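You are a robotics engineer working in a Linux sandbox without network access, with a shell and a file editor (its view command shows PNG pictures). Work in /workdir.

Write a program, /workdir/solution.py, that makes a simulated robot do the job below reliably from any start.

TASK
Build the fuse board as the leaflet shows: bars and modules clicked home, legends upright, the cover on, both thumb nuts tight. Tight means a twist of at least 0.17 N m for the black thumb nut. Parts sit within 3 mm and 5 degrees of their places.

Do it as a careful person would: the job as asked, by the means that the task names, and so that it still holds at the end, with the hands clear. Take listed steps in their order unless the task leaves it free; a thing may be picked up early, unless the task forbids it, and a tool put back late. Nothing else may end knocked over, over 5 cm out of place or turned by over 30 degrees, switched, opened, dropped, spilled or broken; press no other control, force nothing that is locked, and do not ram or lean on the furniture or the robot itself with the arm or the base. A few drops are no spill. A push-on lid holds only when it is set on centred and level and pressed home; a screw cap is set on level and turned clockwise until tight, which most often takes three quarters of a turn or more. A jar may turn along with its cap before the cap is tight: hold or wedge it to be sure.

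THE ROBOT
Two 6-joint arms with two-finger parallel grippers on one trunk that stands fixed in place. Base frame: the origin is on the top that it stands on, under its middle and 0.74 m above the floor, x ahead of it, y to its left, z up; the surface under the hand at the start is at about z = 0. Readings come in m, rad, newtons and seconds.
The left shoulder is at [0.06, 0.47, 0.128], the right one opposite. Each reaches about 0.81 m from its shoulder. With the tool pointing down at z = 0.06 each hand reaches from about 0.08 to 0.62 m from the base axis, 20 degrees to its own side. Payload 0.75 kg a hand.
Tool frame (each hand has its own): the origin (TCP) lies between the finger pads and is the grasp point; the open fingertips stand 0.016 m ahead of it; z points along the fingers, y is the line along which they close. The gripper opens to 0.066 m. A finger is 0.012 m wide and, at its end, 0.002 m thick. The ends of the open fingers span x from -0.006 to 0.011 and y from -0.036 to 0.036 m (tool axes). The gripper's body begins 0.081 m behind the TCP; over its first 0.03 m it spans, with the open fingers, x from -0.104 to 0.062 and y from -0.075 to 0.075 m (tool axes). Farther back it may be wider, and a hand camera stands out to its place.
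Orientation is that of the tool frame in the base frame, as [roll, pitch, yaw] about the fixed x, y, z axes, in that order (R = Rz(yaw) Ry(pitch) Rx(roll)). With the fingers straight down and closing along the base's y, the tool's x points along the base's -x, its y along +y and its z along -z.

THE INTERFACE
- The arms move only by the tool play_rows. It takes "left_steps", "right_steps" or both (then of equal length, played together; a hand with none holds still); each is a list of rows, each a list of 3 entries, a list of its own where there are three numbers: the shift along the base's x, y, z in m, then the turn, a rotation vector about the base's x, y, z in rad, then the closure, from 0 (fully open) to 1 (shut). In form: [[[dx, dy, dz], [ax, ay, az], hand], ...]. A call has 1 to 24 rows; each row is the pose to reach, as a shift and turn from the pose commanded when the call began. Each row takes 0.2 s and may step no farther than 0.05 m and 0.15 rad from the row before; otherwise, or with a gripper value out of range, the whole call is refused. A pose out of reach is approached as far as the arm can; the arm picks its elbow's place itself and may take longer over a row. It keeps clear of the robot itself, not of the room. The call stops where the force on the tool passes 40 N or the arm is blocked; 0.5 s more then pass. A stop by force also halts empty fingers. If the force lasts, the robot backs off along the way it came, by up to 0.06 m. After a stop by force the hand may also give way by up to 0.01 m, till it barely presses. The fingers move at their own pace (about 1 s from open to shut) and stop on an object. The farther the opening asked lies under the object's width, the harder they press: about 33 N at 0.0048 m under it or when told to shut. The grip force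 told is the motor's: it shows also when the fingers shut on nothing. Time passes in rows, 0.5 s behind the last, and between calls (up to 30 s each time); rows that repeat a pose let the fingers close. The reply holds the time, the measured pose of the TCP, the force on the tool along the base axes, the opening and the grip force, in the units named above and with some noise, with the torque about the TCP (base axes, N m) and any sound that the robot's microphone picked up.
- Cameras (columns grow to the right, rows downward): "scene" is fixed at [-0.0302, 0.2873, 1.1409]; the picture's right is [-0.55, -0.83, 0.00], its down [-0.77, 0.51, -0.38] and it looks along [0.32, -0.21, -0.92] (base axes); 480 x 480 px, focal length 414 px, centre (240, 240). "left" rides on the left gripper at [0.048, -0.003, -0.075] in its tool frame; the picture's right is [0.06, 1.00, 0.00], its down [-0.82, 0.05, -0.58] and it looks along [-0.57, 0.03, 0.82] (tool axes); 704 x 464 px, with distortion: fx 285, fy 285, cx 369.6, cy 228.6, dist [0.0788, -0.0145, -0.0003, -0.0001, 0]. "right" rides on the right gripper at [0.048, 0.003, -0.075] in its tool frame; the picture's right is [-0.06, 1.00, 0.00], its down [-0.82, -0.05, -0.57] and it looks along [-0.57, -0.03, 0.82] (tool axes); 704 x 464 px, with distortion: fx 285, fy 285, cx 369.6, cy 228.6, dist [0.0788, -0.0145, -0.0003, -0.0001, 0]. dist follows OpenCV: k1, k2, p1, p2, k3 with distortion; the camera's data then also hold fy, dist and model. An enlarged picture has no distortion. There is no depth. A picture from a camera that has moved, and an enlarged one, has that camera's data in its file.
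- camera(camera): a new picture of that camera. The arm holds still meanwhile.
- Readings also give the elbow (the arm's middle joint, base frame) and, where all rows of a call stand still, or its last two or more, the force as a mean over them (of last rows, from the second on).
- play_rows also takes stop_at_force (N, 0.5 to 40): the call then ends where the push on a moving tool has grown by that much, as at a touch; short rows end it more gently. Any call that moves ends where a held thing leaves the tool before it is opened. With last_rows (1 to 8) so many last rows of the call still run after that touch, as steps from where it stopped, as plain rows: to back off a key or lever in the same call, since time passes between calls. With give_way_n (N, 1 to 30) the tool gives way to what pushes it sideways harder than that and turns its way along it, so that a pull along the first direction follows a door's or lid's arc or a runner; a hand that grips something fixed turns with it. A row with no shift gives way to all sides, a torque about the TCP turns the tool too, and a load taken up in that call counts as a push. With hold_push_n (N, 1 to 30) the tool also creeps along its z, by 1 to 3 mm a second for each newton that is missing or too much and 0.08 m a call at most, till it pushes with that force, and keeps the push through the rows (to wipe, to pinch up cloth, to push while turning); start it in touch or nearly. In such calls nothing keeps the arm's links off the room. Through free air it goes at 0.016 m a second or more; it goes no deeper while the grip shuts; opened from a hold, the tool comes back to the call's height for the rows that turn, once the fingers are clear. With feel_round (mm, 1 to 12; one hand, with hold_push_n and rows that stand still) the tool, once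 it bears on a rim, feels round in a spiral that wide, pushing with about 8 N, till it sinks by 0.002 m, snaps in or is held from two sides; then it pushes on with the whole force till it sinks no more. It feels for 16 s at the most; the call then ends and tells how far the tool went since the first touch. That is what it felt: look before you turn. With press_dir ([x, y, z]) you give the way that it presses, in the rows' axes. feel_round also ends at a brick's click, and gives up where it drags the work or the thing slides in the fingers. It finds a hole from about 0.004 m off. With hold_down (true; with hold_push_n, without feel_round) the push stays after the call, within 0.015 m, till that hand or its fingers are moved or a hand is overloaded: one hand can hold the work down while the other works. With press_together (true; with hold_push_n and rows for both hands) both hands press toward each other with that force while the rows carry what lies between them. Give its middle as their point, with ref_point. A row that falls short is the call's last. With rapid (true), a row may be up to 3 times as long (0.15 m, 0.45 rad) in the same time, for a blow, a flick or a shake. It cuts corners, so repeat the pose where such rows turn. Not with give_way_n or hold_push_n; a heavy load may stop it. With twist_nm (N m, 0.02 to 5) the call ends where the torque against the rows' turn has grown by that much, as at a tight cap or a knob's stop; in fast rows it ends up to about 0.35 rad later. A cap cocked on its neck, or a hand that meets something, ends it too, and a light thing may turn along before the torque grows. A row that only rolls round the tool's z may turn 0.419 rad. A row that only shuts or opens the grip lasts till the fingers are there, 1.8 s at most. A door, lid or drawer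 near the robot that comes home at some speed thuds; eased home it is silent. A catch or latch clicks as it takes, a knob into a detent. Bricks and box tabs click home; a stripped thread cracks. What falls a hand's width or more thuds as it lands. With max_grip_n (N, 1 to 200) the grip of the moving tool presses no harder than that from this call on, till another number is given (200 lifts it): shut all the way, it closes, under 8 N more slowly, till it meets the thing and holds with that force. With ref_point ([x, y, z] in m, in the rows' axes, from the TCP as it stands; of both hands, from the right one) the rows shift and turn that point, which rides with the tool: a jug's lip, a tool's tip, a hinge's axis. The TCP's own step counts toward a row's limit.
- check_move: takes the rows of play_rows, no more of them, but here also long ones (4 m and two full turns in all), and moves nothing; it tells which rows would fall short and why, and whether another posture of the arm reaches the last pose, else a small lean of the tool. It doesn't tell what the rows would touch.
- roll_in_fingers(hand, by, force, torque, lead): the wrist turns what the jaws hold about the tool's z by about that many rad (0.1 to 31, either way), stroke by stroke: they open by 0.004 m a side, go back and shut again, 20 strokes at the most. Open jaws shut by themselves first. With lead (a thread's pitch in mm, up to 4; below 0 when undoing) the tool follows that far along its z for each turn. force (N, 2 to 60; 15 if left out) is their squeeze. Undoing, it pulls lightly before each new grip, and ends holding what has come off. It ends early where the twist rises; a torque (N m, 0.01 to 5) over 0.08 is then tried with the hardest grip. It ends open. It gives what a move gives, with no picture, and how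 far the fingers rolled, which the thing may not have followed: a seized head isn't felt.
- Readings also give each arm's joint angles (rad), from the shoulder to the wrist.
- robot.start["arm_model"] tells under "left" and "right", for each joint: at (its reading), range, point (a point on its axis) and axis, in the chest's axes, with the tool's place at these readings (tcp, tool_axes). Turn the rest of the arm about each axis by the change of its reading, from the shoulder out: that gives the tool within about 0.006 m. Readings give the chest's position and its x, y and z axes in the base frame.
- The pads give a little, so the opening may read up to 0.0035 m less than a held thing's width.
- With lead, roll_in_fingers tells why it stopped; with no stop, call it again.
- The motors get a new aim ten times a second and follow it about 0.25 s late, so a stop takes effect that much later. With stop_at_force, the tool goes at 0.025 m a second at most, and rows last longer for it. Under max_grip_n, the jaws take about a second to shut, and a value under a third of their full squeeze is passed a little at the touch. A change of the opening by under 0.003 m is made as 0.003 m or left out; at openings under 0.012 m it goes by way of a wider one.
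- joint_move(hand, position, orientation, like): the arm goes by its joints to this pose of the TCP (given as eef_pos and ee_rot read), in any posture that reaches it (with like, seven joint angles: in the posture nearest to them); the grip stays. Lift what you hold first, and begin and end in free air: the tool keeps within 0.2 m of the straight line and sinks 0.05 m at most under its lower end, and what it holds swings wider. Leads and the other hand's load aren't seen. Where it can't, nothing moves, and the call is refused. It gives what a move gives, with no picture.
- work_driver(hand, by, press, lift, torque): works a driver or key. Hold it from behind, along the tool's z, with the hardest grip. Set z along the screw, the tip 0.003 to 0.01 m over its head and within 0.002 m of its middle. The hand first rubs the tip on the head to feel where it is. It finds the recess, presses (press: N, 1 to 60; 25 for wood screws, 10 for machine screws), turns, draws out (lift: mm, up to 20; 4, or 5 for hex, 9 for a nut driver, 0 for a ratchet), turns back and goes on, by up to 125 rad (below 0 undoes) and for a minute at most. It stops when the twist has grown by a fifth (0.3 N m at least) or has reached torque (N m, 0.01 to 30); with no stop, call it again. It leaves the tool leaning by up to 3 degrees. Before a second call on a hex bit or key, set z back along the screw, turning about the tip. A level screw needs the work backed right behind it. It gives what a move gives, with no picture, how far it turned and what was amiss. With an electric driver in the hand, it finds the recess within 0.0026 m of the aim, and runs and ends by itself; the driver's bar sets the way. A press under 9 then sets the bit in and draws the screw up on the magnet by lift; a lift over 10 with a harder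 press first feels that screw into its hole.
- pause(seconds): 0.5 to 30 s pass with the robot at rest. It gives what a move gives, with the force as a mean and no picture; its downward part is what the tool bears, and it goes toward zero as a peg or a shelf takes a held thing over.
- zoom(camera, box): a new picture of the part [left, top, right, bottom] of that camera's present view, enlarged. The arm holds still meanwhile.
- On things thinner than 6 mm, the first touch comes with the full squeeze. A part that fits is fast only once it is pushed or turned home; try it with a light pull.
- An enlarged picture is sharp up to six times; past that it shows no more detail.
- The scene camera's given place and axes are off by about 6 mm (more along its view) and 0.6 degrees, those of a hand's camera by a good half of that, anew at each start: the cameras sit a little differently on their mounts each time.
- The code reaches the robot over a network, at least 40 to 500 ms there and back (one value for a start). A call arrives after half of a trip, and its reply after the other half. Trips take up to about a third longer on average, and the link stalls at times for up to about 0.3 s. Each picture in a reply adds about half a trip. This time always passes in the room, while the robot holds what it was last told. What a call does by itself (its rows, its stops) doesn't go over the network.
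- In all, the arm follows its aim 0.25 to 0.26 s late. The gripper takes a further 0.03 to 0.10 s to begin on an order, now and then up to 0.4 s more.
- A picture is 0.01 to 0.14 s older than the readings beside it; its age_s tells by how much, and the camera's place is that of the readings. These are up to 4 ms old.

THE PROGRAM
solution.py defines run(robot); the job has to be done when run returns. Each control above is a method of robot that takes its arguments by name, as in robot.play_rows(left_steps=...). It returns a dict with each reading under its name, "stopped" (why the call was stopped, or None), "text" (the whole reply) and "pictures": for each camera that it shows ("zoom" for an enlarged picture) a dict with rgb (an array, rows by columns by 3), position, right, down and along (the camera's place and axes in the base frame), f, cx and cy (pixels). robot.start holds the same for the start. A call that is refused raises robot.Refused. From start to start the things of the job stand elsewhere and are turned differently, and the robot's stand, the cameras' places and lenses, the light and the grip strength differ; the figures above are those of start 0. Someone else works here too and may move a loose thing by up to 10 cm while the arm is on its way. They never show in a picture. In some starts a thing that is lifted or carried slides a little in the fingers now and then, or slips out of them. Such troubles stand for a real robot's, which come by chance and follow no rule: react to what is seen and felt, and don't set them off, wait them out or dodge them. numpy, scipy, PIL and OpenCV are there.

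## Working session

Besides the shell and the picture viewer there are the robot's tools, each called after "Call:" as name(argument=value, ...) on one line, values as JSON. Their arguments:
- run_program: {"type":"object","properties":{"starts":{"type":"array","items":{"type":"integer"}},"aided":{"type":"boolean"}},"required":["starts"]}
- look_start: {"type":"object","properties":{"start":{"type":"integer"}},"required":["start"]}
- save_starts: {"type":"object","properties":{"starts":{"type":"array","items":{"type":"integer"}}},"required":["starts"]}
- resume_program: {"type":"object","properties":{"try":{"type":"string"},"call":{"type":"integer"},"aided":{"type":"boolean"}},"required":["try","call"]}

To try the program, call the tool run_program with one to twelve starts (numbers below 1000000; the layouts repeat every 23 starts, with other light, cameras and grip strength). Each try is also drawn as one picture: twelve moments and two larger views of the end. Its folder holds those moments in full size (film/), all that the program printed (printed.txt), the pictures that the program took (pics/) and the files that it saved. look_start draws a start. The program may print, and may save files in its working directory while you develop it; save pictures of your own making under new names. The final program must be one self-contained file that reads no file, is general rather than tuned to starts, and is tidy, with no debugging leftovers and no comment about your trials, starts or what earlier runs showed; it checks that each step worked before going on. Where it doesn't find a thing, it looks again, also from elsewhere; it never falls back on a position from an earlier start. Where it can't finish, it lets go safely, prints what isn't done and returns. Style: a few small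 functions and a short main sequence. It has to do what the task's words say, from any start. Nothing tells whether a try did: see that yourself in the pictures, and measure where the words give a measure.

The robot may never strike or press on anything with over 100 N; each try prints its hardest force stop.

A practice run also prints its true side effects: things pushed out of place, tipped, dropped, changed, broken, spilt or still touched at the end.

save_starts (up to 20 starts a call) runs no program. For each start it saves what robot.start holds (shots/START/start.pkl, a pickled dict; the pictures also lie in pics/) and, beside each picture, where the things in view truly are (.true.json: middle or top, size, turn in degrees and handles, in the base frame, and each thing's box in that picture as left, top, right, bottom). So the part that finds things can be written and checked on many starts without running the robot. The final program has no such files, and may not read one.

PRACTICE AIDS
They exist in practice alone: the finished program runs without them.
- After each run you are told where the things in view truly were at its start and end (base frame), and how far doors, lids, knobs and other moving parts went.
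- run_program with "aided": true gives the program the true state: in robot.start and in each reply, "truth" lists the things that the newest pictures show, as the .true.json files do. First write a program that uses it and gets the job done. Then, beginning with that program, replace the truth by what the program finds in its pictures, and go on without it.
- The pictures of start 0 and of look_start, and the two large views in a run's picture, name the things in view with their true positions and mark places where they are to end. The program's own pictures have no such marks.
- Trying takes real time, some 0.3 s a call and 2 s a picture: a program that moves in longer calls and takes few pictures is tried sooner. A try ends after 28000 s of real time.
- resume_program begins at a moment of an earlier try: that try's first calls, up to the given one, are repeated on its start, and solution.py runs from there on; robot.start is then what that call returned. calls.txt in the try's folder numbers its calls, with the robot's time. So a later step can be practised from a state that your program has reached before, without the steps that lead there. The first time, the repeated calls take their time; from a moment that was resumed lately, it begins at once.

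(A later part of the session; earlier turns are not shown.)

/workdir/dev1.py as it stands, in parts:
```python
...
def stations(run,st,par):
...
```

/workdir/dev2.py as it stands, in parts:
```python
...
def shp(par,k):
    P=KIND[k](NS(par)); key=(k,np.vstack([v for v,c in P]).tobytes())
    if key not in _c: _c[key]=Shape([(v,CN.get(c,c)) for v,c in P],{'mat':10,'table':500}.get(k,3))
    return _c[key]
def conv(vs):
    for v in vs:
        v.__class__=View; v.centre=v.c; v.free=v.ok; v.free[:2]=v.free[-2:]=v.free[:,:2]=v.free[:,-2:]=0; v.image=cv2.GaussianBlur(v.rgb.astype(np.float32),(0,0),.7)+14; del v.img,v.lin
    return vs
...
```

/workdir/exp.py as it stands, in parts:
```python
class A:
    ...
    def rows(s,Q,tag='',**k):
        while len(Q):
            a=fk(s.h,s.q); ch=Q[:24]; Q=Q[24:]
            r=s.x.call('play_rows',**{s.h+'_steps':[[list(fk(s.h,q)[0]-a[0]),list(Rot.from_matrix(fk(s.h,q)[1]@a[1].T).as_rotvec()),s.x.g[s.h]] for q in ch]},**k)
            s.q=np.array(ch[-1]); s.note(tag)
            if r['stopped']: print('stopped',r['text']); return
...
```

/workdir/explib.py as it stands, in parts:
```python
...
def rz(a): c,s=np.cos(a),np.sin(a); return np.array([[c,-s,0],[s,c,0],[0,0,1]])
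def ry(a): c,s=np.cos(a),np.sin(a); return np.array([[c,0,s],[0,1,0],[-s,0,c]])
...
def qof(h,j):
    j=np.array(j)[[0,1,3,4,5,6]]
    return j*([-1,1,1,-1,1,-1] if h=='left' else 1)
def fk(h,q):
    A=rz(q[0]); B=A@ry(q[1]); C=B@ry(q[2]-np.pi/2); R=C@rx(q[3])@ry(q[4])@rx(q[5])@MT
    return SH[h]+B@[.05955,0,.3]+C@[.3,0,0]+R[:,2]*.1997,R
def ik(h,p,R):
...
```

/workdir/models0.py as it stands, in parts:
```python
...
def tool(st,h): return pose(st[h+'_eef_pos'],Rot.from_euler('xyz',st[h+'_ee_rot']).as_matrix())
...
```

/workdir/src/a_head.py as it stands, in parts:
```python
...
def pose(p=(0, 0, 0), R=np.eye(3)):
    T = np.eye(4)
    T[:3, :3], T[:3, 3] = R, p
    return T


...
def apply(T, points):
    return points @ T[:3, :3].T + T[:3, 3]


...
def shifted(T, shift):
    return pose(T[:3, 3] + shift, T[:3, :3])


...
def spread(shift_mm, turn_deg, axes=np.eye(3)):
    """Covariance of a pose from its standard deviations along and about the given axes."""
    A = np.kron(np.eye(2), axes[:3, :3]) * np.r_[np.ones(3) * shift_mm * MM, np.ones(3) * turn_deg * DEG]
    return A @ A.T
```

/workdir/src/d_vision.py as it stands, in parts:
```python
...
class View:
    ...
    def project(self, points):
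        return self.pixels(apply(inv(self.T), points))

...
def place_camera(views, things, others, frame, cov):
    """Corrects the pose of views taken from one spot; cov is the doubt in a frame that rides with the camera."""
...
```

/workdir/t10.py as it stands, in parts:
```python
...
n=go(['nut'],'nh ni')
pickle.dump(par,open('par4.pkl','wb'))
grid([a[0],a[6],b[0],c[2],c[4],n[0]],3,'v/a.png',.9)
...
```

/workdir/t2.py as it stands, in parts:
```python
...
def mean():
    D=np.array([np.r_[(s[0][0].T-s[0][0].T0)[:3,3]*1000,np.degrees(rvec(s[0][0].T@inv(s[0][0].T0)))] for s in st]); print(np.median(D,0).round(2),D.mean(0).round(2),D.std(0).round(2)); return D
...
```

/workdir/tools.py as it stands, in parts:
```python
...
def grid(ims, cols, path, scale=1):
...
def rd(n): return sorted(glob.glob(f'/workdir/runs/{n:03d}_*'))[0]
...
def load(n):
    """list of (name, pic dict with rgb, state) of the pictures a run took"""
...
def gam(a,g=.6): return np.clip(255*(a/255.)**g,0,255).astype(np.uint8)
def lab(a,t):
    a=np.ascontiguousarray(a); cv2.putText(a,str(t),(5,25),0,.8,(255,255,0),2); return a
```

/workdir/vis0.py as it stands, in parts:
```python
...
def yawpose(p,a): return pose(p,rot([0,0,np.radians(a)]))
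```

```bash
cd /workdir; grep -v -E "^(right_|left_joint|left_elbow|chest|left_grip|left_grasp)" runs/009_start13/printed.txt | head -70 | cut -c1-260; python - <<'E'
from tools import *
L=pickle.load(open(rd(9)+'/log.pkl','rb'))
for l in L:
    if l['r'].get('stopped'): print(l['n'],l['r']['stopped'], l['r']['text'][-500:])
    if 'hold_push_n' in l['args']: print(l['r']['text'][-700:]); print(l['r'].keys())
E
```

```text
unreach [0.31564543571747355, 0.016792618992464647, 0.02] -27.35286510623353 29.545603609823033
stopped t: 141.6
left_eef_pos: [0.2998, 0.451, 0.2463]
left_ee_rot: [3.141, -0.01, -3.14]
left_contact_force: [0.8, -1.0, -0.4]
left_ft_torque: [0.01, -0.01, 0.0]
right joints allow a turn about the tool's z of: [2.269, -3.665]
stops so far: 1, the hardest at 42 N
stopped in row 9 (right hand): the force on the tool passed its limit at 42 N (the readings are from after the stop); the commanded pose is now the measured one
hover 159.5 None [-1.8  1.2 -3. ] [0.3032, 0.0462, 0.052] [0.1, -0.7, 2.6] [0.08, 0.12, 0.0] [-1. -2. -8.  3.  3. -2.]
5 160.6 None [-1.5  0.7 -2.7] [0.3035, 0.0457, 0.0423] [0.4, -0.6, 2.1] [0.16, 0.11, 0.03] [ 1. -2. -6.  3.  2. -2.]
0 161.8 None [-1.4  0.6  1.9] [0.3036, 0.0456, 0.0419] [-0.3, 1.2, 12.6] [0.23, 0.18, -0.01] [ 1.  2.  1.  3. -7. -2.]
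-5 163.1 None [-1.5  0.6  6.8] [0.3035, 0.0456, 0.0418] [-3.4, 3.9, 19.5] [0.27, 0.18, -0.04] [  1.  14.  -2.   3. -12.  -2.]
-10 164.4 None [-1.6  0.6 11.8] [0.3034, 0.0456, 0.0418] [-4.2, 6.6, 25.1] [0.38, 0.27, -0.01] [  1.  23.   1.   3. -18.  -2.]
-15 165.6 None [-1.6  0.6 16.8] [0.3034, 0.0456, 0.0418] [-5.9, 9.7, 33.4] [0.57, 0.4, 0.03] [  1.  32.   3.   5. -26.  -2.]
stopped t: 166.9
left_eef_pos: [0.3013, 0.0445, 0.0421]
left_ee_rot: [-3.137, 0.009, 2.266]
left_contact_force: [-2.4, 5.1, -1.2]
left_ft_torque: [-0.16, -0.05, 0.01]
left joints allow a turn about the tool's z of: [3.142, -2.793]
stops so far: 2, the hardest at 47 N
stopped in row 2 (left hand): the force on the tool passed its limit at 47 N (the readings are from after the stop); the commanded pose is now the measured one
-20 166.9 stopped in row 2 (left hand): the force on the tool passed its limit at 47 N (the readings are from after the stop); the commanded pose is now the measured one [-3.7 -0.5 22.1] [0.3013, 0.0445, 0.0421] [-2.4, 5.1, -1.2] [-0.16, -0.05, 0.01] [  6.  41
-25 168.1 None [-2.  -0.2 26.7] [0.303, 0.0448, 0.0417] [0.0, -0.8, 2.3] [0.13, 0.1, 0.02] [  3.  48.  12.   3. -48.  -0.]
-30 169.4 None [-1.7 -0.9 31.9] [0.3033, 0.0441, 0.0419] [-1.4, 0.6, 12.1] [0.37, 0.25, 0.03] [  3.  56.  16.   3. -57.  -0.]
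-35 170.6 None [-1.8 -1.  36.9] [0.3032, 0.044, 0.0419] [-3.8, 7.3, 20.3] [0.44, 0.29, 0.0] [  3.  64.  18.   3. -64.  -0.]
home 171.8 None [ -2.9   3.6 -14.3] [0.3021, 0.0486, 0.0557] [-1.8, 3.0, -1.6] [-0.14, -0.06, 0.05] [  3. -21. -14.  -2.   5.  -0.]
stop10 174.0 stopped in row 4 (left hand): the force on the tool changed by as much as was asked; the commanded pose now lies on the row's line, as far along as the tool got [ -1.2   1.6 -27.7] [0.3038, 0.0466, 0.0423] [-2.4, 3.9, -1.1] [-0.11, -0.04, 0.01] [ 
t: 174.0
left_eef_pos: [0.3038, 0.0466, 0.0423]
left_ee_rot: [3.136, -0.011, 2.267]
left_contact_force: [-2.4, 3.9, -1.1]
left_ft_torque: [-0.11, -0.04, 0.01]
hold25 175.6 None [ -0.3  -1.4 -28.1] [0.3047, 0.0436, 0.0419] [-5.7, 9.1, 28.8] [0.55, 0.38, -0.03] [  3. -26. -56.   0.  97.  -0.]
t: 175.6
left_eef_pos: [0.3047, 0.0436, 0.0419]
left_ee_rot: [-3.138, 0.018, 2.267]
left_contact_force: [-5.7, 9.1, 28.8]
left_mean force: [-2.58, 4.04, 16.82]
left_ft_torque: [0.55, 0.38, -0.03]
still 176.7 None [ -0.3  -1.5 -28.1] [0.3047, 0.0435, 0.0419] [-5.3, 9.6, 28.9] [0.51, 0.37, 0.0] [  3. -26. -56.   0.  97.  -0.]
up40 177.7 None [ -1.4   1.3 -19.1] [0.3036, 0.0463, 0.0509] [-0.5, 3.1, -2.2] [-0.15, -0.05, 0.0] [  1. -31. -14.  -2.  22.  -0.]
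L 181.6 None [  0.4  -2.2 -14.1] [0.3004, 0.0478, 0.1859] [4.8, -4.9, 0.6] [0.08, 0.03, -0.14] [  2. -33.   5.  -4.  -6.  -5.]
0.1 183.6 None [ -6.8 -28.2 -37.9] [0.3332, -0.0482, 0.2321] [-6.1, -4.3, -1.8] [-0.11, 0.02, 0.1] [ 136. -465.  561. -299. -862.  470.]
oints allow a turn about the tool's z of: [2.793, -3.142]
stops so far: 2, the hardest at 47 N
0.06 184.7 None [ -8.4 -26.3 -39.5] [0.3316, -0.0183, 0.2025] [-7.1, -6.0, -1.4] [-0.03, 0.07, 0.12] [ 135. -485.  620. -301. -893.  465.]
oints allow a turn about the tool's z of: [2.793, -3.142]
stops so far: 2, the hardest at 47 N
0.04 185.7 None [ -6.3 -26.6 -40.2] [0.3337, -0.0046, 0.1878] [-7.0, -7.7, -0.7] [-0.08, 0.07, 0.15] [ 140. -506.  672. -301. -915.  452.]
oints allow a turn about the tool's z of: [2.793, -3.142]
stops so far: 2, the hardest at 47 N
0.02 186.8 None [ -6.8 -26.2 -41. ] [0.3332, 0.0098, 0.173] [-6.4, -7.2, -1.4] [-0.13, 0.02, 0.16] [ 139. -526.  725. -301. -935.  435.]
oints allow a turn about the tool's z of: [2.793, -3.316]
stops so far: 2, the hardest at 47 N
0.0 187.9 None [ -4.8 -24.4 -40.9] [0.3352, 0.0256, 0.1591] [-7.0, -6.7, -1.5] [0.05, -0.12, -0.15] [ 140. -572.  832. -311. -965.  397.]
oints allow a turn about the tool's z of: [2.793, -3.316]
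stops so far: 2, the hardest at 47 N
161.21706223487854 187.9
95 stopped in row 9 (right hand): the force on the tool passed its limit at 42 N (the readings are from after the stop); the commanded pose is now the measured one 8
right_grasp_force: 0.1
right_joint angles: [1.138, -0.063, 0.0, 2.197, -0.681, 0.763, 0.744]
right_elbow: [0.077, -0.433, 0.4311]
right joints allow a turn about the tool's z of: [2.269, -3.665]
chest position: [-0.0001, 0.0001, 0.1281]
chest axes: [[1.0, 0.0, 0.0], [0.0, 1.0, 0.0], [0.0, 0.0, 1.0]]
stops so far: 1, the hardest at 42 N
stopped in row 9 (right hand): the force on the tool passed its limit at 42 N (the readings are from after the stop); the commanded pose is now the measured one
117 stopped in row 2 (left hand): the force on the tool passed its limit at 47 N (the readings are from after the stop); the commanded pose is now the measured one : 0.066
right_grasp_force: 0.1
right_joint angles: [0.45, 0.18, 0.0, 1.569, 0.18, 2.124, 0.075]
right_elbow: [0.161, -0.4211, 0.4129]
left joints allow a turn about the tool's z of: [3.142, -2.793]
chest position: [-0.0001, 0.0001, 0.1281]
chest axes: [[1.0, 0.0, 0.0], [0.0, 1.0, 0.0], [0.0, 0.0, 1.0]]
stops so far: 2, the hardest at 47 N
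stopped in row 2 (left hand): the force on the tool passed its limit at 47 N (the readings are from after the stop); the commanded pose is now the measured one
126 stopped in row 4 (left hand): the force on the tool changed by as much as was asked; the commanded pose now lies on the row's line, as far along as the tool got 0.066
right_grasp_force: 0.2
right_joint angles: [0.449, 0.18, 0.0, 1.569, 0.18, 2.124, 0.075]
right_elbow: [0.161, -0.4211, 0.4129]
left joints allow a turn about the tool's z of: [3.142, -2.793]
chest position: [-0.0001, 0.0001, 0.1281]
chest axes: [[1.0, 0.0, 0.0], [0.0, 1.0, 0.0], [0.0, 0.0, 1.0]]
stops so far: 2, the hardest at 47 N
stopped in row 4 (left hand): the force on the tool changed by as much as was asked; the commanded pose now lies on the row's line, as far along as the tool got
h: 0.0003
left_grasp_force: 0.5
left_joint angles: [1.051, 0.557, 0.0, 1.389, 0.0, 1.18, 0.175]
left_elbow: [0.1641, 0.2891, 0.3511]
right_eef_pos: [0.2941, -0.3232, 0.2135]
right_ee_rot: [2.97, -0.735, -2.667]
right_contact_force: [-0.8, -0.5, -0.4]
right_mean force: [-0.62, -0.22, -0.25]
right_ft_torque: [0.03, -0.06, 0.01]
right_grip_width: 0.066
right_grasp_force: 0.0
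right_joint angles: [0.449, 0.18, 0.0, 1.569, 0.182, 2.124, 0.075]
right_elbow: [0.161, -0.4211, 0.4129]
left joints allow a turn about the tool's z of: [3.142, -2.793]
chest position: [-0.0001, 0.0001, 0.1281]
chest axes: [[1.0, 0.0, 0.0003], [0.0, 1.0, 0.0001], [-0.0003, -0.0001, 1.0]]
stops so far: 2, the hardest at 47 N
dict_keys(['stopped', 'text', 't', 'left_eef_pos', 'left_ee_rot', 'left_contact_force', 'left_mean force', 'left_ft_torque', 'left_grip_width', 'left_grasp_force', 'left_joint angles', 'left_elbow', 'right_eef_pos', 'right_ee_rot', 'right_contact_force', 'right_mean force', 'right_ft_torque', 'right_grip_width', 'right_grasp_force', 'right_joint angles', 'right_elbow', "left joints allow a turn about the tool's z of", 'chest position', 'chest axes', 'stops so far'])
```

View /workdir/runs/009_start13/film.png

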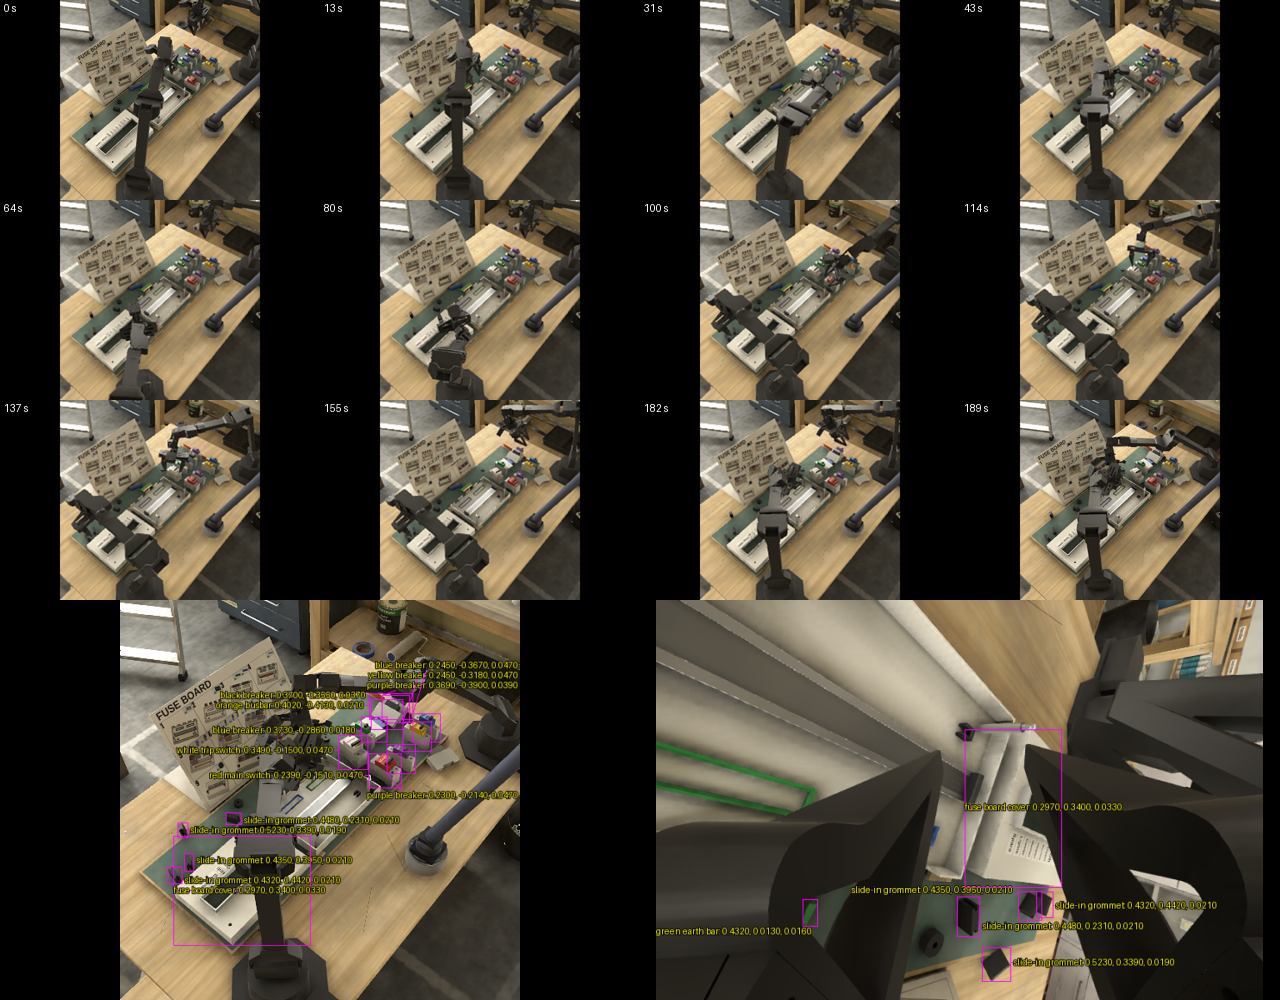

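```bash
cd /workdir; export OMP_NUM_THREADS=1; cat > t12.py <<'E'
from dev2 import *; import explib as E
np.set_printoptions(linewidth=200,suppress=True,precision=1)
par=pickle.load(open('par4.pkl','rb')); par.update(px=112,py=-72)
B=yawpose([.305,.045,.009],-90)
out=[]
for run in (8,9):
    L={l['n']:l for l in pickle.load(open(rd(run)+'/log.pkl','rb'))}; D={d['id']:d['n'] for d in load(run)}
    for vs in dev1.stations(run,13,par):
        conv(vs); v=vs[0]; F=tool(v.state,v.hand); n=D[v.id[1]]
        F2,cov,sh=place_camera(vs[:1],[(shp(par,'box'),B)],[(shp(par,'mat'),B),(shp(par,'table'),B)],F,spread(7,3))
        l=L[n-1]; q=E.qof(v.hand,v.state[v.hand+'_joint angles']); prev=E.qof(v.hand,L[n-2]['state'][v.hand+'_joint angles'])
        qt=E.ik(v.hand,F2[:3,3],F2[:3,:3])
        out.append(dict(id=v.id,h=v.hand,q=q,prev=prev,qc=l.get('qc'),T=F2,cov=cov,sh=sh,M=v.M,cam=v.T.copy(),F=F,force=v.state[v.hand+'_contact_force']))
        print(v.id,v.hand[0],l.get('tag'),'%.2f'%sh,gap(F,F2)/np.repeat([MM,DEG],3),np.sqrt(np.diag(cov))[:3].max().round(4), (qt-q)*1000 if qt is not None else None,''.join('-0+'[int(np.sign(d))+1] for d in q-prev))
pickle.dump(out,open('cal9.pkl','wb'))
E
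python t12.py
```

```text
(8, 4) l step0 0.51 [-3.4  4.3 -1.8 -1.9  1.3  1.6] 0.0003 [ 19.  -25.6  41.9 -39.4 -28.7  -3. ] +-++-+
(8, 8) l step0 0.51 [-3.6  4.5 -1.7 -2.   1.3  1.7] 0.0004 [ 20.3 -26.5  40.7 -40.2 -29.1  -4.3] 000000
(8, 16) l step0 0.52 [-3.7  4.4 -2.1 -1.8  1.4  1.7] 0.0003 [ 17.7 -26.5  41.9 -38.6 -28.6  -5.7] -00+0-
(8, 19) l step1 0.51 [-3.7  4.1 -1.8 -1.7  1.4  1.8] 0.0003 [ 17.6 -23.4  39.5 -36.6 -25.5  -6.9] 0++0-0
(8, 22) l step1 0.52 [-3.8  4.  -1.7 -1.7  1.4  1.8] 0.0003 [ 18.  -24.3  37.7 -36.8 -26.1  -6.9] 0++0+0
(8, 30) l step1 0.49 [-4.1  4.  -0.6 -1.7  1.2  1.6] 0.0004 [ 16.8 -26.4  37.  -35.3 -23.9  -8.6] 0-0++0
(8, 34) l step2 0.50 [-3.7  4.2 -2.  -1.7  1.3  1.7] 0.0004 [ 18.7 -23.5  38.5 -39.  -26.2  -6.5] 0++000
(8, 37) l step2 0.50 [-3.7  4.5 -2.1 -1.8  1.3  1.7] 0.0003 [ 19.3 -25.2  41.6 -39.9 -28.5  -5.5] 0+00+0
(8, 45) l step2 0.52 [-3.8  3.9 -1.6 -1.8  1.3  1.7] 0.0004 [ 16.9 -24.8  39.4 -37.2 -26.4  -6. ] +0-000
(8, 48) l step3 0.51 [-3.6  4.9 -2.1 -1.8  1.3  1.7] 0.0004 [ 18.6 -25.3  40.6 -37.8 -26.5  -4.8] 0-++00
(8, 52) l step3 0.50 [-4.3  4.  -2.6 -2.   1.7  1.6] 0.0004 [ 19.6 -24.   38.7 -44.5 -26.3  -5.6] -000+-
(8, 60) l step3 0.53 [-4.   3.7 -1.7 -1.9  1.3  1.7] 0.0004 [ 16.7 -26.5  43.1 -38.6 -27.9  -5.8] 00----
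(8, 63) l step4 0.50 [-3.9  4.3 -2.4 -1.8  1.4  1.6] 0.0004 [ 19.7 -26.1  42.  -38.3 -26.5  -4.7] 000++0
(8, 66) l step4 0.50 [-4.1  4.3 -2.  -1.9  1.3  1.7] 0.0004 [ 19.4 -26.3  42.5 -37.9 -29.5  -5.5] 0000+0
(8, 74) l step4 0.53 [-3.3  4.6 -1.7 -1.9  1.4  1.6] 0.0004 [ 20.2 -24.6  42.  -40.2 -28.3  -3.7] +00--+
(9, 5) l view 0.48 [-3.7  4.8 -3.8 -1.1  2.2  0.9] 0.0004 [ 15.2 -24.4  44.6 -45.2 -20.5  -8.3] -+-+++
(9, 7) l view 0.50 [-3.8  5.6 -3.6 -1.2  2.   1.3] 0.0004 [ 16.9 -23.8  38.8 -38.4 -20.7  -6.1] +-+---
(9, 10) l view 0.51 [-0.5  4.5  0.9 -1.4  1.8  0.8] 0.0003 [ 20.2 -24.4  43.9 -37.  -20.1   4.2] ++--+-
(9, 12) l view 0.51 [-4.1  4.4 -3.  -1.6  1.4  1.7] 0.0003 [ 16.8 -23.7  43.9 -37.4 -28.2  -7.1] --++-+
(9, 14) l view 0.51 [-2.6  7.4 -4.1 -0.8  2.   1.7] 0.0003 [ 16.7 -23.   39.9 -36.2 -19.6  -9. ] --++--
(9, 17) l view 0.50 [-3.4  8.2 -4.7 -0.7  2.1  1.5] 0.0003 [ 16.9 -22.7  42.7 -39.5 -17.5  -6.6] ++-++-
(9, 21) l view 0.49 [-1.9  2.8  3.  -2.1  1.5  1.8] 0.0003 [ 23.  -18.7  27.5 -47.7 -12.1   1.9] +00--+
(9, 24) l view 0.49 [-2.2 10.1 -6.4 -0.1  2.3  1.9] 0.0002 [ 16.8 -18.1  38.4 -40.2 -12.1 -14.1] -++++-
(9, 26) l view 0.51 [-2.6  5.2 -2.  -1.6  1.9  1.6] 0.0003 [ 21.2 -24.6  42.9 -42.8 -26.7  -1.7] ++--++
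(9, 28) l view 0.50 [-1.9  5.7 -0.8 -1.6  1.3  0.4] 0.0004 [ 17.6 -53.8  99.6 -34.1 -56.3   5.8] ++--+-
(9, 31) l view 0.49 [-1.   4.7  0.7 -1.6  2.   1.5] 0.0002 [ 24.2 -20.6  38.4 -43.6 -17.4   3.3] +-+---
(9, 33) l view 0.50 [-1.3  5.2 -1.3 -1.3  1.9  1.8] 0.0002 [ 23.6 -17.8  34.1 -41.2 -17.7   1.4] --++-+
(9, 36) l view 0.52 [-1.9  3.7  1.  -2.1  1.9  1.7] 0.0002 [ 24.1 -23.   37.3 -52.  -19.9   5.3] +0---+
(9, 40) l view 0.54 [-1.7  6.3 -2.1 -1.2  2.   1.7] 0.0002 [ 21.  -21.1  41.5 -38.8 -18.9  -3.5] -+-++-
(9, 42) l view 0.43 [-6.5  5.6 -6.2 -0.9  2.1  0.9] 0.0008 [ 23.2 -26.5  22.  -40.3  -0.7   3.9] --++++
(9, 46) l view 0.38 [ 6.   5.2  4.1 -2.9 -1.6  2.4] 0.0025 [ 42.4  16.   -8.5 -52.7   6.8  17. ] ++--++
(9, 49) l view 0.47 [-3.   4.3  4.2 -3.1 -0.8  1.3] 0.0016 [ 36.7 -26.4  23.9 -48.  -10.5  20.1] -+-+++
(9, 53) l view 0.38 [-3.9  3.7 -2.8 -1.8  1.9  1.7] 0.0009 [ 35.2 -23.1  16.9 -51.7  -1.2  13.6] --++--
(9, 56) l view 0.00 [0. 0. 0. 0. 0. 0.] 0.007 [ 0.6  0.2  0.8  1.3 -0.  -1. ] ++-++-
(9, 60) l view 0.50 [-3.6  1.1 -1.2 -2.4  1.2  0.9] 0.0008 [ 28.7 -14.1  14.8 -47.5  -6.8   8.9] +---++
(9, 65) l view 0.25 [-3.5 -0.7 -7.6 -2.3  1.9  1.5] 0.0059 [-34.8  30.1   6.  -34.4  36.7 -59. ] --++--
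(9, 68) l view 0.13 [ 2.2  7.6 -8.9  2.4  0.6  1.2] 0.0021 [  5.8   2.6   2.4  49.2 -24.5 -27. ] ++--++
(9, 71) l view 0.47 [ 1.2  5.4  0.5 -2.5  1.   2.2] 0.0004 [ 30.9 -13.6  22.7 -54.9 -15.7  13.5] -+-++-
(9, 74) l view 0.54 [-0.7 10.2 -3.1 -1.7  1.3  2.5] 0.0003 [ 28.2 -18.8  28.2 -32.3 -16.  -11. ] --++--
(9, 78) l view 0.49 [-3.8  1.  -1.5 -2.4  0.9  0.7] 0.0016 [ 31.4 -17.7  17.5 -47.2  -9.1  10.3] +---++
(9, 80) l view 0.46 [ 4.6 -1.4  4.  -2.7 -0.1  0.8] 0.0045 [ 31.7  15.8 -17.6 -48.1   7.2   6.9] +-+--+
(9, 84) r view 0.47 [-3.2  9.  -0.2 -0.1 -1.5  2.1] 0.0002 [ 19.6  16.7 -12.6 -28.4 -13.8  -2.8] +++--+
(9, 86) r view 0.53 [-2.   7.2 -1.9  0.4 -1.2  1.3] 0.0002 [ 17.   10.5 -17.7 -11.8  -8.6  -9.6] -+-++-
(9, 89) r view 0.52 [-2.   7.9  0.3 -0.2 -1.6  1.8] 0.0002 [ 23.6  12.4 -11.9 -28.4 -14.3   1.8] +-+--+
(9, 91) r view 0.54 [-2.9  8.7 -1.  -0.2 -0.8  1.7] 0.0004 [ 16.9  39.8 -67.6 -13.5  22.4 -14. ] ++--+-
(9, 93) r view 0.53 [-2.1  7.1 -1.3  0.3 -1.3  1.3] 0.0004 [ 17.9   2.7  -5.4  -9.8 -14.  -11.7] -+++--
(9, 96) r view 0.46 [-1.8  6.2 -1.9 -0.1 -1.4  1.4] 0.0002 [ 21.4   3.4  -5.  -14.2 -18.9  -6.4] +-++-+
(9, 98) r view 0.51 [-1.8  8.6 -0.4 -0.2 -0.9  1.6] 0.0004 [ 18.6  27.  -45.8 -15.4  12.  -12.1] ++--++
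(9, 100) r view 0.53 [-2.   8.2 -1.4  0.2 -0.8  1.8] 0.0004 [ 18.2  16.2 -22.2 -10.3  -5.  -12.9] --++-+
(9, 103) r view 0.50 [-1.9  7.9 -0.5 -0.2 -0.9  2. ] 0.0002 [ 11.7  24.6 -36.3 -20.    1.2 -24.6] ++---+
(9, 107) r view 0.53 [-2.2  7.6 -1.5  0.2 -1.   1.6] 0.0002 [ 18.4  12.  -18.  -10.2  -5.7 -10.4] --++--
(9, 109) r view 0.51 [-1.1  7.7 -1.6  0.4 -1.2  1.6] 0.0003 [ 14.6  18.  -27.1 -16.6  -7.7 -15.3] ++--++
(9, 112) r view 0.51 [-1.6  7.5 -0.9  0.1 -1.2  1.7] 0.0002 [ 18.7  12.2 -17.5 -12.6  -8.5  -9. ] --++--
(9, 114) r view 0.51 [-1.9  6.4 -0.  -0.  -1.6  1.3] 0.0002 [ 20.8   7.5  -8.8 -23.3 -18.7   4.1] +-++-+
(9, 116) r view 0.43 [-4.1  9.7  1.4 -0.3 -1.1  2. ] 0.0005 [ 28.5  14.2 -12.  -26.6   1.6  10.6] +-+-++
(9, 119) r view 0.52 [-1.7  7.5  1.9 -0.6 -1.3  1.9] 0.0011 [ 25.    1.4  -5.2 -21.4 -10.1  -2.7] -+-++-
(9, 122) r view 0.35 [ 1.4  5.  -1.9  1.  -0.8  1.5] 0.0032 [ 14.2   7.3  -6.2  -4.4 -18.4 -16.8] +-++++
(9, 124) r view 0.43 [ 1.3  2.4 -0.9  0.9 -0.3  1.9] 0.006 [ 11.   -4.2   1.3  -2.8 -17.5 -21.3] +-+---
(9, 130) l press 0.54 [-0.2  6.3 -1.7 -1.5  1.6  2.3] 0.0005 [ 22.6 -21.4  44.4 -42.1 -32.2  -4.1] -++0-0
(9, 132) l press 0.55 [-0.1  6.3 -1.6 -1.5  1.6  2.3] 0.0005 [ 22.8 -23.1  45.3 -42.2 -30.5  -3.8] 0+00-0
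(9, 135) l press 0.55 [-0.   6.4 -1.6 -1.6  1.6  2.3] 0.0005 [ 22.8 -22.7  44.5 -42.3 -32.7  -3.6] 0-+0-0
(9, 137) l press 0.55 [ 0.   6.4 -1.6 -1.4  1.6  2.4] 0.0005 [ 22.5 -22.7  44.9 -42.1 -30.5  -3.6] 0-+0-0
(9, 139) l press 0.55 [-0.1  6.4 -1.5 -1.4  1.6  2.4] 0.0005 [ 22.3 -22.3  43.7 -39.7 -29.9  -4.3] 0-+--0
(9, 141) l press 0.53 [ 0.1  7.8 -1.2 -1.5  1.8  2.5] 0.0005 [ 25.3 -24.5  46.8 -44.5 -29.7  -3.4] --++0-
(9, 143) l press 0.54 [-0.3  6.6 -1.2 -1.4  1.7  2.4] 0.0005 [ 22.3 -21.9  43.7 -41.3 -30.1  -4.3] +000-0
(9, 145) l press 0.54 [-0.3  6.6 -1.5 -1.5  1.7  2.4] 0.0005 [ 21.7 -21.9  43.2 -40.2 -31.   -5.1] 00+0-0
(9, 147) l press 0.54 [-0.2  6.3 -1.7 -1.4  1.7  2.3] 0.0005 [ 21.3 -21.3  42.4 -40.3 -29.2  -3.8] 0-+0-0
(9, 158) r  0.50 [-1.1  9.1 -3.2  0.9 -1.4  0.4] 0.0005 [ 15.9  15.2 -21.4  -8.7 -19.2  -9.6] ++-+-+
(9, 160) r  0.51 [-1.   8.8 -3.2  0.8 -1.4  0.4] 0.0004 [ 14.3  17.5 -26.9 -10.1 -18.4  -8.7] ++-+-+
(9, 162) r  0.47 [-1.6  8.9 -3.3  0.8 -1.4  0.4] 0.0003 [ 15.9  19.  -31.6 -11.3 -16.3  -5.7] ++-0-+
(9, 164) r  0.48 [-2.5  6.3 -2.6  1.2 -1.8  0.4] 0.0003 [ 12.7  -8.1  16.7 -14.7 -33.  -30.9] ++-0-+
(9, 166) r  0.51 [-1.9  8.4 -3.4  0.9 -1.6  0.5] 0.0005 None ++-+++
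(9, 167) l None 0.51 [ 4.7  7.4  1.6 -1.9  1.7  2.4] 0.0008 [ 28.6 -19.7  34.2 -61.6 -15.   19.1] 000000
```

```bash
cd /workdir; export OMP_NUM_THREADS=1; cat > t13.py <<'E'
from dev2 import *; import explib as E
from scipy.optimize import least_squares
np.set_printoptions(linewidth=200,suppress=True,precision=1)
C=pickle.load(open('cal9.pkl','rb'))
def FK(h,q): return pose(*E.fk(h,q))
def grav(h,q):
    def U(q):
        A=E.rz(q[0]); Bm=A@E.ry(q[1]); Cm=Bm@E.ry(q[2]-np.pi/2); p,R=E.fk(h,q); el=Bm@[.05955,0,.3]; w=el+Cm@[.3,0,0]
        return 9.81*(.8*el[2]*.65+.85*(el[2]+w[2])/2+.9*(w+R[:,2]*.08)[2])
    return np.array([(U(q+d*1e-5)-U(q))/1e-5 for d in np.eye(6)])
for h in('left','right'):
  D=[c for c in C if c['h']==h and c['sh']>.45 and np.sqrt(np.diag(c['cov']))[:3].max()<.0007]
  for c in D: c['q2']=E.ik(h,c['F'][:3,3],c['F'][:3,:3]); c['g']=grav(h,c['q'])
  for name,sd in (('off',[.03]*6+[1e-7]*18),('off+mount',[.03]*6+[.002]*3+[.01]*3+[1e-7]*12),('off+mount+base',[.03]*6+[.002]*3+[.01]*3+[.003]*3+[1e-7]*9),('+grav',[.03]*6+[.002]*3+[.01]*3+[.003]*3+[.01]*3+[1e-7]*6),('+lash',[.03]*6+[.002]*3+[.01]*3+[.003]*3+[.01]*3+[.003]*6)):
    sd=np.array(sd)
    def res(x,raw=False):
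        x=x*sd; R=[]
        for c in D:
            g=c['g']; q=c['q']+x[:6]+np.array([0,x[15]*g[1],x[16]*g[2],x[17]*g[3],x[17]*g[4],0])+x[18:]*np.sign(c['q']-c['prev'])
            T=shifted(c['F']@inv(FK(h,c['q']))@FK(h,q)@pose(x[6:9],rot(x[9:12])),x[12:15]); R.append(gap(T,c['T']))
        R=np.array(R)
        return R if raw else np.r_[(R/np.repeat([.0005,.002],3)).ravel(),x/sd]
    x=least_squares(res,np.zeros(24)).x; R=res(x,True)
    print(h,name,len(D),'rms',(R.std(0)/np.repeat([MM,DEG],3)).round(2).tolist(),'x',(x*sd*1000))
  print(np.c_[R/np.repeat([MM,DEG/10],3)][-14:])
E
python t13.py
```

```text
left off 40 rms [1.34, 0.8, 1.16, 0.19, 0.21, 0.2] x [ 20.9 -21.6  37.6 -41.3 -21.9  -2.3  -0.    0.    0.   -0.   -0.    0.   -0.    0.   -0.   -0.    0.    0.   -0.    0.    0.    0.    0.    0. ]
left off+mount 40 rms [1.06, 0.7, 1.05, 0.13, 0.17, 0.1] x [ 21.2 -19.9  28.6 -45.7 -10.8  -1.3  -0.    0.9   2.   -4.1  -7.   -0.1  -0.    0.   -0.   -0.    0.   -0.   -0.    0.    0.    0.   -0.    0. ]
left off+mount+base 40 rms [0.76, 0.61, 0.55, 0.13, 0.16, 0.09] x [ 21.6  -5.1   9.8 -45.9  -8.5  -1.   -0.8   0.4   1.9  -4.6  -5.7  -0.1  -3.    4.6   0.7  -0.    0.   -0.   -0.    0.    0.    0.   -0.    0. ]
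left +grav 40 rms [0.78, 0.57, 0.54, 0.13, 0.15, 0.09] x [ 21.3 -12.1  29.7 -45.8  -7.4  -1.3  -0.7   0.4   1.5  -4.5  -5.5  -0.1  -2.4   3.8  -0.6  -0.4   4.6   0.1  -0.    0.    0.    0.   -0.    0. ]
left +lash 40 rms [0.78, 0.56, 0.53, 0.13, 0.15, 0.08] x [ 21.1 -12.   23.7 -45.7  -7.2  -1.5  -0.8   0.4   1.3  -4.4  -5.5  -0.2  -2.4   4.   -0.8  -0.5   3.1  -1.6  -0.4   0.3   0.6   0.6   0.2   0.2]
[[ 0.9 -0.4 -0.2 -0.3  1.8 -0.7]
 [ 0.8  0.3  0.5  1.8  0.7 -1.1]
 [ 0.1  0.  -0.4 -0.9  0.5  0.4]
 [ 2.1  0.1  0.3 -1.7  3.3 -1. ]
 [ 1.   0.3  0.6 -0.2  0.1 -0.5]
 [ 0.6  0.3  0.1 -0.5 -0.4  0.4]
 [ 0.8  0.5 -0.  -0.5 -0.1  0.6]
 [ 0.8  0.5 -0.1 -1.1  0.3  0.5]
 [ 0.9  0.4 -0.1  0.2  0.2  1.4]
 [ 0.9  0.5 -0.1  0.3 -0.1  1.4]
 [ 0.8  1.7  0.2 -0.8  2.4  2.1]
 [ 0.6  0.9  0.2  0.7  0.7  1.7]
 [ 0.5  0.6  0.  -0.5  0.3  1.3]
 [ 0.6  0.4 -0.2  0.1  0.5  0.4]]
right off 18 rms [1.57, 0.68, 0.91, 0.34, 0.23, 0.13] x [ 15.2   8.7 -10.  -11.6 -15.5 -16.6  -0.    0.   -0.   -0.   -0.   -0.    0.    0.    0.    0.   -0.    0.   -0.   -0.    0.    0.    0.   -0. ]
right off+mount 18 rms [0.71, 0.79, 1.03, 0.31, 0.16, 0.11] x [ 14.    7.9  -7.4 -12.8 -15.4 -16.3  -1.9   0.9  -0.2  -1.1  -2.   -1.8   0.    0.    0.    0.   -0.    0.   -0.   -0.    0.    0.   -0.   -0. ]
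right off+mount+base 18 rms [0.4, 0.63, 0.58, 0.13, 0.12, 0.11] x [  2.2  -0.3   1.8 -14.4 -12.  -25.4  -0.8  -0.1  -0.4  -2.3  -2.   -2.8  -4.1   6.7  -0.8   0.   -0.    0.   -0.   -0.    0.    0.    0.    0. ]
right +grav 18 rms [0.35, 0.61, 0.56, 0.13, 0.11, 0.11] x [  3.2   6.9 -22.2 -15.  -12.9 -24.5  -1.   -0.1  -0.5  -2.1  -2.2  -2.7  -4.2   5.7  -0.2   0.5  -5.6   2.2  -0.    0.   -0.    0.    0.    0. ]
right +lash 18 rms [0.36, 0.62, 0.55, 0.12, 0.1, 0.09] x [  3.3   8.1 -19.6 -14.9 -12.7 -24.7  -0.9  -0.1  -0.5  -2.2  -2.   -2.7  -4.2   5.6  -0.1   0.6  -4.8   1.1  -0.    0.4   0.3   0.8   0.7   0.8]
[[-0.   0.1  0.9  0.3 -1.2 -0.1]
 [-0.1 -0.2 -0.2 -1.4  0.4 -0.9]
 [ 0.3  0.4  0.5 -1.7 -0.7 -0.6]
 [-0.4 -0.4 -0.4  0.1 -0.3  0.9]
 [ 0.2 -0.6 -1.4 -0.6 -0.3  0.1]
 [-0.   0.1 -0.1 -1.   0.8  0. ]
 [-0.2 -0.1 -0.7  0.8 -1.3  0.1]
 [ 0.2 -0.   0.4 -1.   0.6 -0.2]
 [ 0.  -0.8  0.5  0.8  0.7 -3.2]
 [ 0.4  0.9  0.2  0.3  0.2  0.3]
 [ 0.6  0.6  0.2 -0.7  0.2  0.6]
 [ 0.1  0.7  0.2 -0.9  0.   0.4]
 [-0.8 -1.9  0.7  3.3 -3.4  0.6]
 [ 0.1  0.3 -0.4  0.  -1.7  0.8]]
```

```bash
cd /workdir; export OMP_NUM_THREADS=1; cat > t14.py <<'E'
from tools import *; import explib as E
np.set_printoptions(linewidth=200,suppress=True,precision=2)
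def grav(h,q):
    def U(q):
        A=E.rz(q[0]); Bm=A@E.ry(q[1]); Cm=Bm@E.ry(q[2]-np.pi/2); p,R=E.fk(h,q); el=Bm@[.05955,0,.3]; w=el+Cm@[.3,0,0]
        return 9.81*(.8*el[2]*.65+.85*(el[2]+w[2])/2+.9*(w+R[:,2]*.08)[2])
    return np.array([(U(q+d*1e-5)-U(q))/1e-5 for d in np.eye(6)])
def jac(h,q):
    p,R=E.fk(h,q); J=[]
    for j in range(6):
        d=q.copy(); d[j]+=1e-6; p2,R2=E.fk(h,d); J.append(np.r_[p2-p,Rot.from_matrix(R2@R.T).as_rotvec()]/1e-6)
    return np.array(J).T
L=pickle.load(open(rd(9)+'/log.pkl','rb')); rows=[]; prev={}
for l in L:
    if 'qc' not in l: continue
    h=l['hand']; q=E.qof(h,l['r'][h+'_joint angles'])
    if l['n']<95 and h in prev and l['tag']=='view': rows.append((h,l['qc']-q,q-prev[h],grav(h,q)))
    prev[h]=q
    if l['tag']=='press' and l['n']<117: print((l['qc']-q)*1000,jac(h,q).T@np.r_[l['r'][h+'_contact_force'],l['r'][h+'_ft_torque']],grav(h,q))
for j in range(6):
    for s in(1,-1):
        D=np.array([(e[j]*1000,g[j],h=='left') for h,e,d,g in rows if d[j]*s>.04]); A=np.c_[np.ones(len(D)),D[:,1]]; c=np.linalg.lstsq(A,D[:,0],rcond=None)[0]
        print(j,s,len(D),'coef',c,'res %.1f'%(D[:,0]-A@c).std(),'g range',D[:,1].min().round(1),D[:,1].max().round(1),'L-R res',(D[:,0]-A@c)[D[:,2]>0].mean().round(1),(D[:,0]-A@c)[D[:,2]==0].mean().round(1))
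D=load(9)
grid([lab(gam(d['rgb'],.8),d['id']) for d in D if 42<=d['id']<=82 or 116<=d['id']<=124],6,'v/a.png',.44)
E
python t14.py
```

```text
[ 1.14 -1.86 -5.88  3.    2.33 -2.19] [ 0.05 -0.9  -0.61 -0.02  0.05 -0.03] [ 0.   -8.32 -3.63 -0.    0.    0.  ]
[ 1.14  2.49  0.86  3.   -6.76 -2.19] [ 0.15 -5.78 -2.86  0.02  0.54  0.01] [ 0.   -8.32 -3.63 -0.    0.    0.  ]
[  1.14  14.04  -1.72   3.   -11.72  -2.19] [-0.53 -8.77 -3.55 -0.2   1.34  0.04] [ 0.   -8.3  -3.63 -0.   -0.    0.  ]
[  1.14  22.77   1.39   3.   -17.58  -2.19] [ -0.19 -11.15  -4.16  -0.11   1.99   0.01] [ 0.   -8.29 -3.63 -0.   -0.    0.  ]
[  1.14  31.71   3.2    5.   -26.31  -2.19] [ -0.12 -14.67  -5.16  -0.15   2.9   -0.03] [ 0.   -8.28 -3.63 -0.   -0.01  0.  ]
0 1 19 coef [2.5 0. ] res 2.4 g range 0.0 0.0 L-R res 0.0 -0.1
0 -1 17 coef [-3.68  0.  ] res 4.3 g range 0.0 0.0 L-R res -1.3 3.2
1 1 18 coef [-0.29  0.25] res 3.4 g range -9.1 -3.7 L-R res -0.9 1.7
1 -1 18 coef [-2.73  4.16] res 3.3 g range -8.2 -0.2 L-R res 0.3 -0.6
2 1 20 coef [12.85  3.1 ] res 4.2 g range -4.2 -3.1 L-R res 0.7 -1.0
2 -1 19 coef [-12.62   1.8 ] res 7.3 g range -3.9 -3.2 L-R res 2.1 -5.8
3 1 21 coef [ 3.62 21.14] res 5.3 g range -0.1 0.4 L-R res 0.7 -1.8
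3 -1 18 coef [-3.72 19.19] res 2.7 g range -0.5 0.1 L-R res -0.5 1.0
4 1 17 coef [ 5.57 12.55] res 5.7 g range -0.2 0.3 L-R res -0.8 2.6
4 -1 16 coef [-4.52 21.78] res 4.7 g range -0.3 0.6 L-R res -0.9 1.1
5 1 22 coef [3.34 0.  ] res 5.3 g range 0.0 0.0 L-R res -1.1 1.9
5 -1 20 coef [-6.43  0.  ] res 6.6 g range 0.0 0.0 L-R res -1.8 4.1
```

View /workdir/v/a.png

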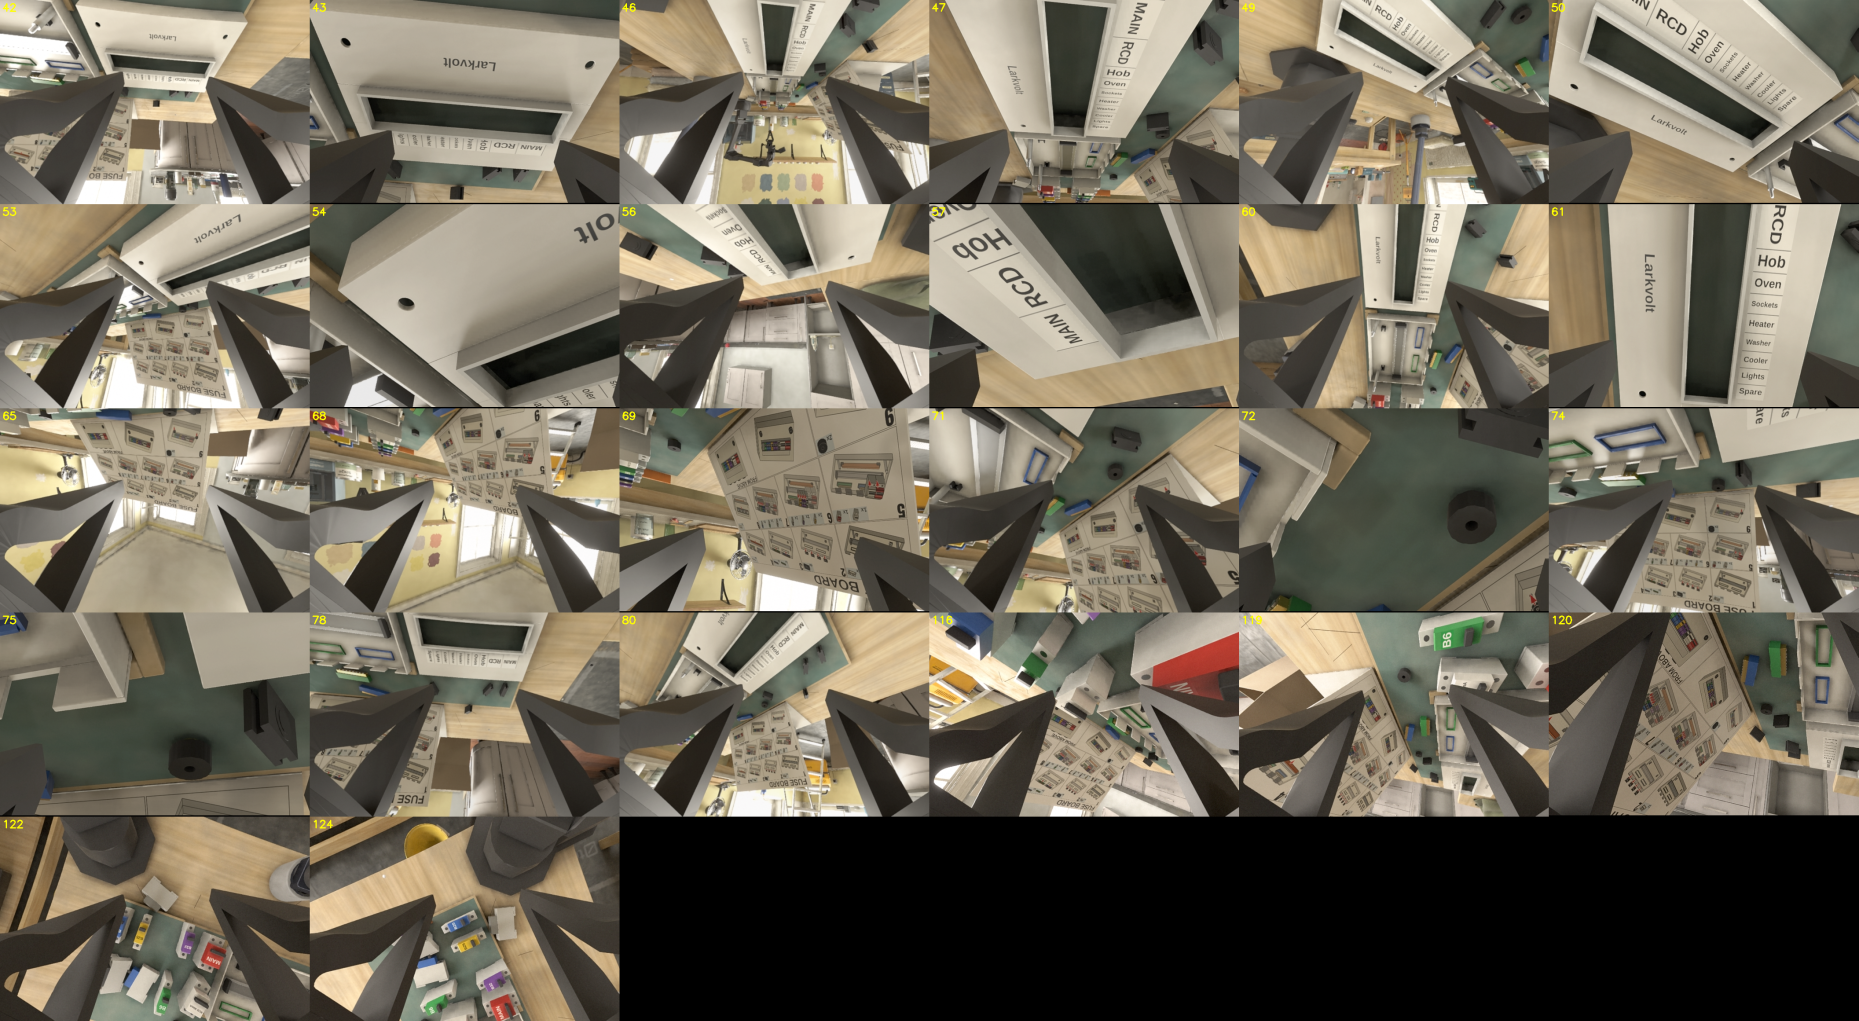

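```bash
cd /workdir; export OMP_NUM_THREADS=1; cat > dev3.py <<'E'
from dev2 import *; import explib as E
from scipy.optimize import least_squares
np.set_printoptions(linewidth=200,suppress=True,precision=2)
def FK(h,q): return pose(*E.fk(h,q))
CAL={'left':np.array([21.6,-5.1,9.8,-45.9,-8.5,-1,-.8,.4,1.9,-4.6,-5.7,-.1,-3,4.6,.7])/1000,'right':np.array([2.2,-.3,1.8,-14.4,-12,-25.4,-.8,-.1,-.4,-2.3,-2,-2.8,-4.1,6.7,-.8])/1000}
def calib(vs):
    v=vs[0]; h=v.hand; x=CAL[h]; q=E.qof(h,v.state[h+'_joint angles']); F=tool(v.state,h)
    T=shifted(F@inv(FK(h,q))@FK(h,q+x[:6])@pose(x[6:9],rot(x[9:12])),x[12:15])
    for u in vs: u.T=T@v.M
    return vs
B=yawpose([.305,.045,.009],-90)
E
cat > t15.py <<'E'
from dev3 import *
par=pickle.load(open('par4.pkl','rb'))
K={vs[0].id[1]:calib(conv(vs)) for vs in dev1.stations(9,13,par)}
def rect(v,T,xr,yr,s=3):
    X_,Y_=np.meshgrid(np.arange(xr[0],xr[1],1/s),np.arange(yr[1],yr[0],-1/s))
    uv=v.project(apply(T,np.dstack([X_,Y_,X_*0])*MM)).astype(np.float32)
    return cv2.remap(v.rgb,uv[...,0],uv[...,1],cv2.INTER_LINEAR)
a=[]
for i in (65,68,80,116):
    im_=K[i][0].rgb.copy()
    for u in range(0,704,50): cv2.line(im_,(u,0),(u,8),(255,0,0)); cv2.putText(im_,str(u),(u,20),0,.35,(255,0,0))
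    for u in range(0,464,50): cv2.line(im_,(0,u),(8,u),(255,0,0)); cv2.putText(im_,str(u),(10,u),0,.35,(255,0,0))
    L=np.array([[.525,-.13,0],[.525,.22,0],[.60,.22,.29],[.60,-.13,.29]])
    cv2.polylines(im_,[K[i][0].project(L).round().astype(np.int32)],True,(255,0,255))
    M=apply(B,np.array([[-455,-115,0],[455,-115,0],[455,210,0],[-455,210,0]])*MM); P=np.vstack([np.linspace(M[k],M[k-1],50) for k in range(4)]); P=P[(P-K[i][0].T[:3,3])@K[i][0].T[:3,2]>.03]
    for p in K[i][0].project(P).round().astype(int): cv2.circle(im_,tuple(p),1,(0,255,255),-1)
    a.append(im_)
grid(a,2,'v/a.png',1.2)
E
python t15.py
```

```text
(no output)
```

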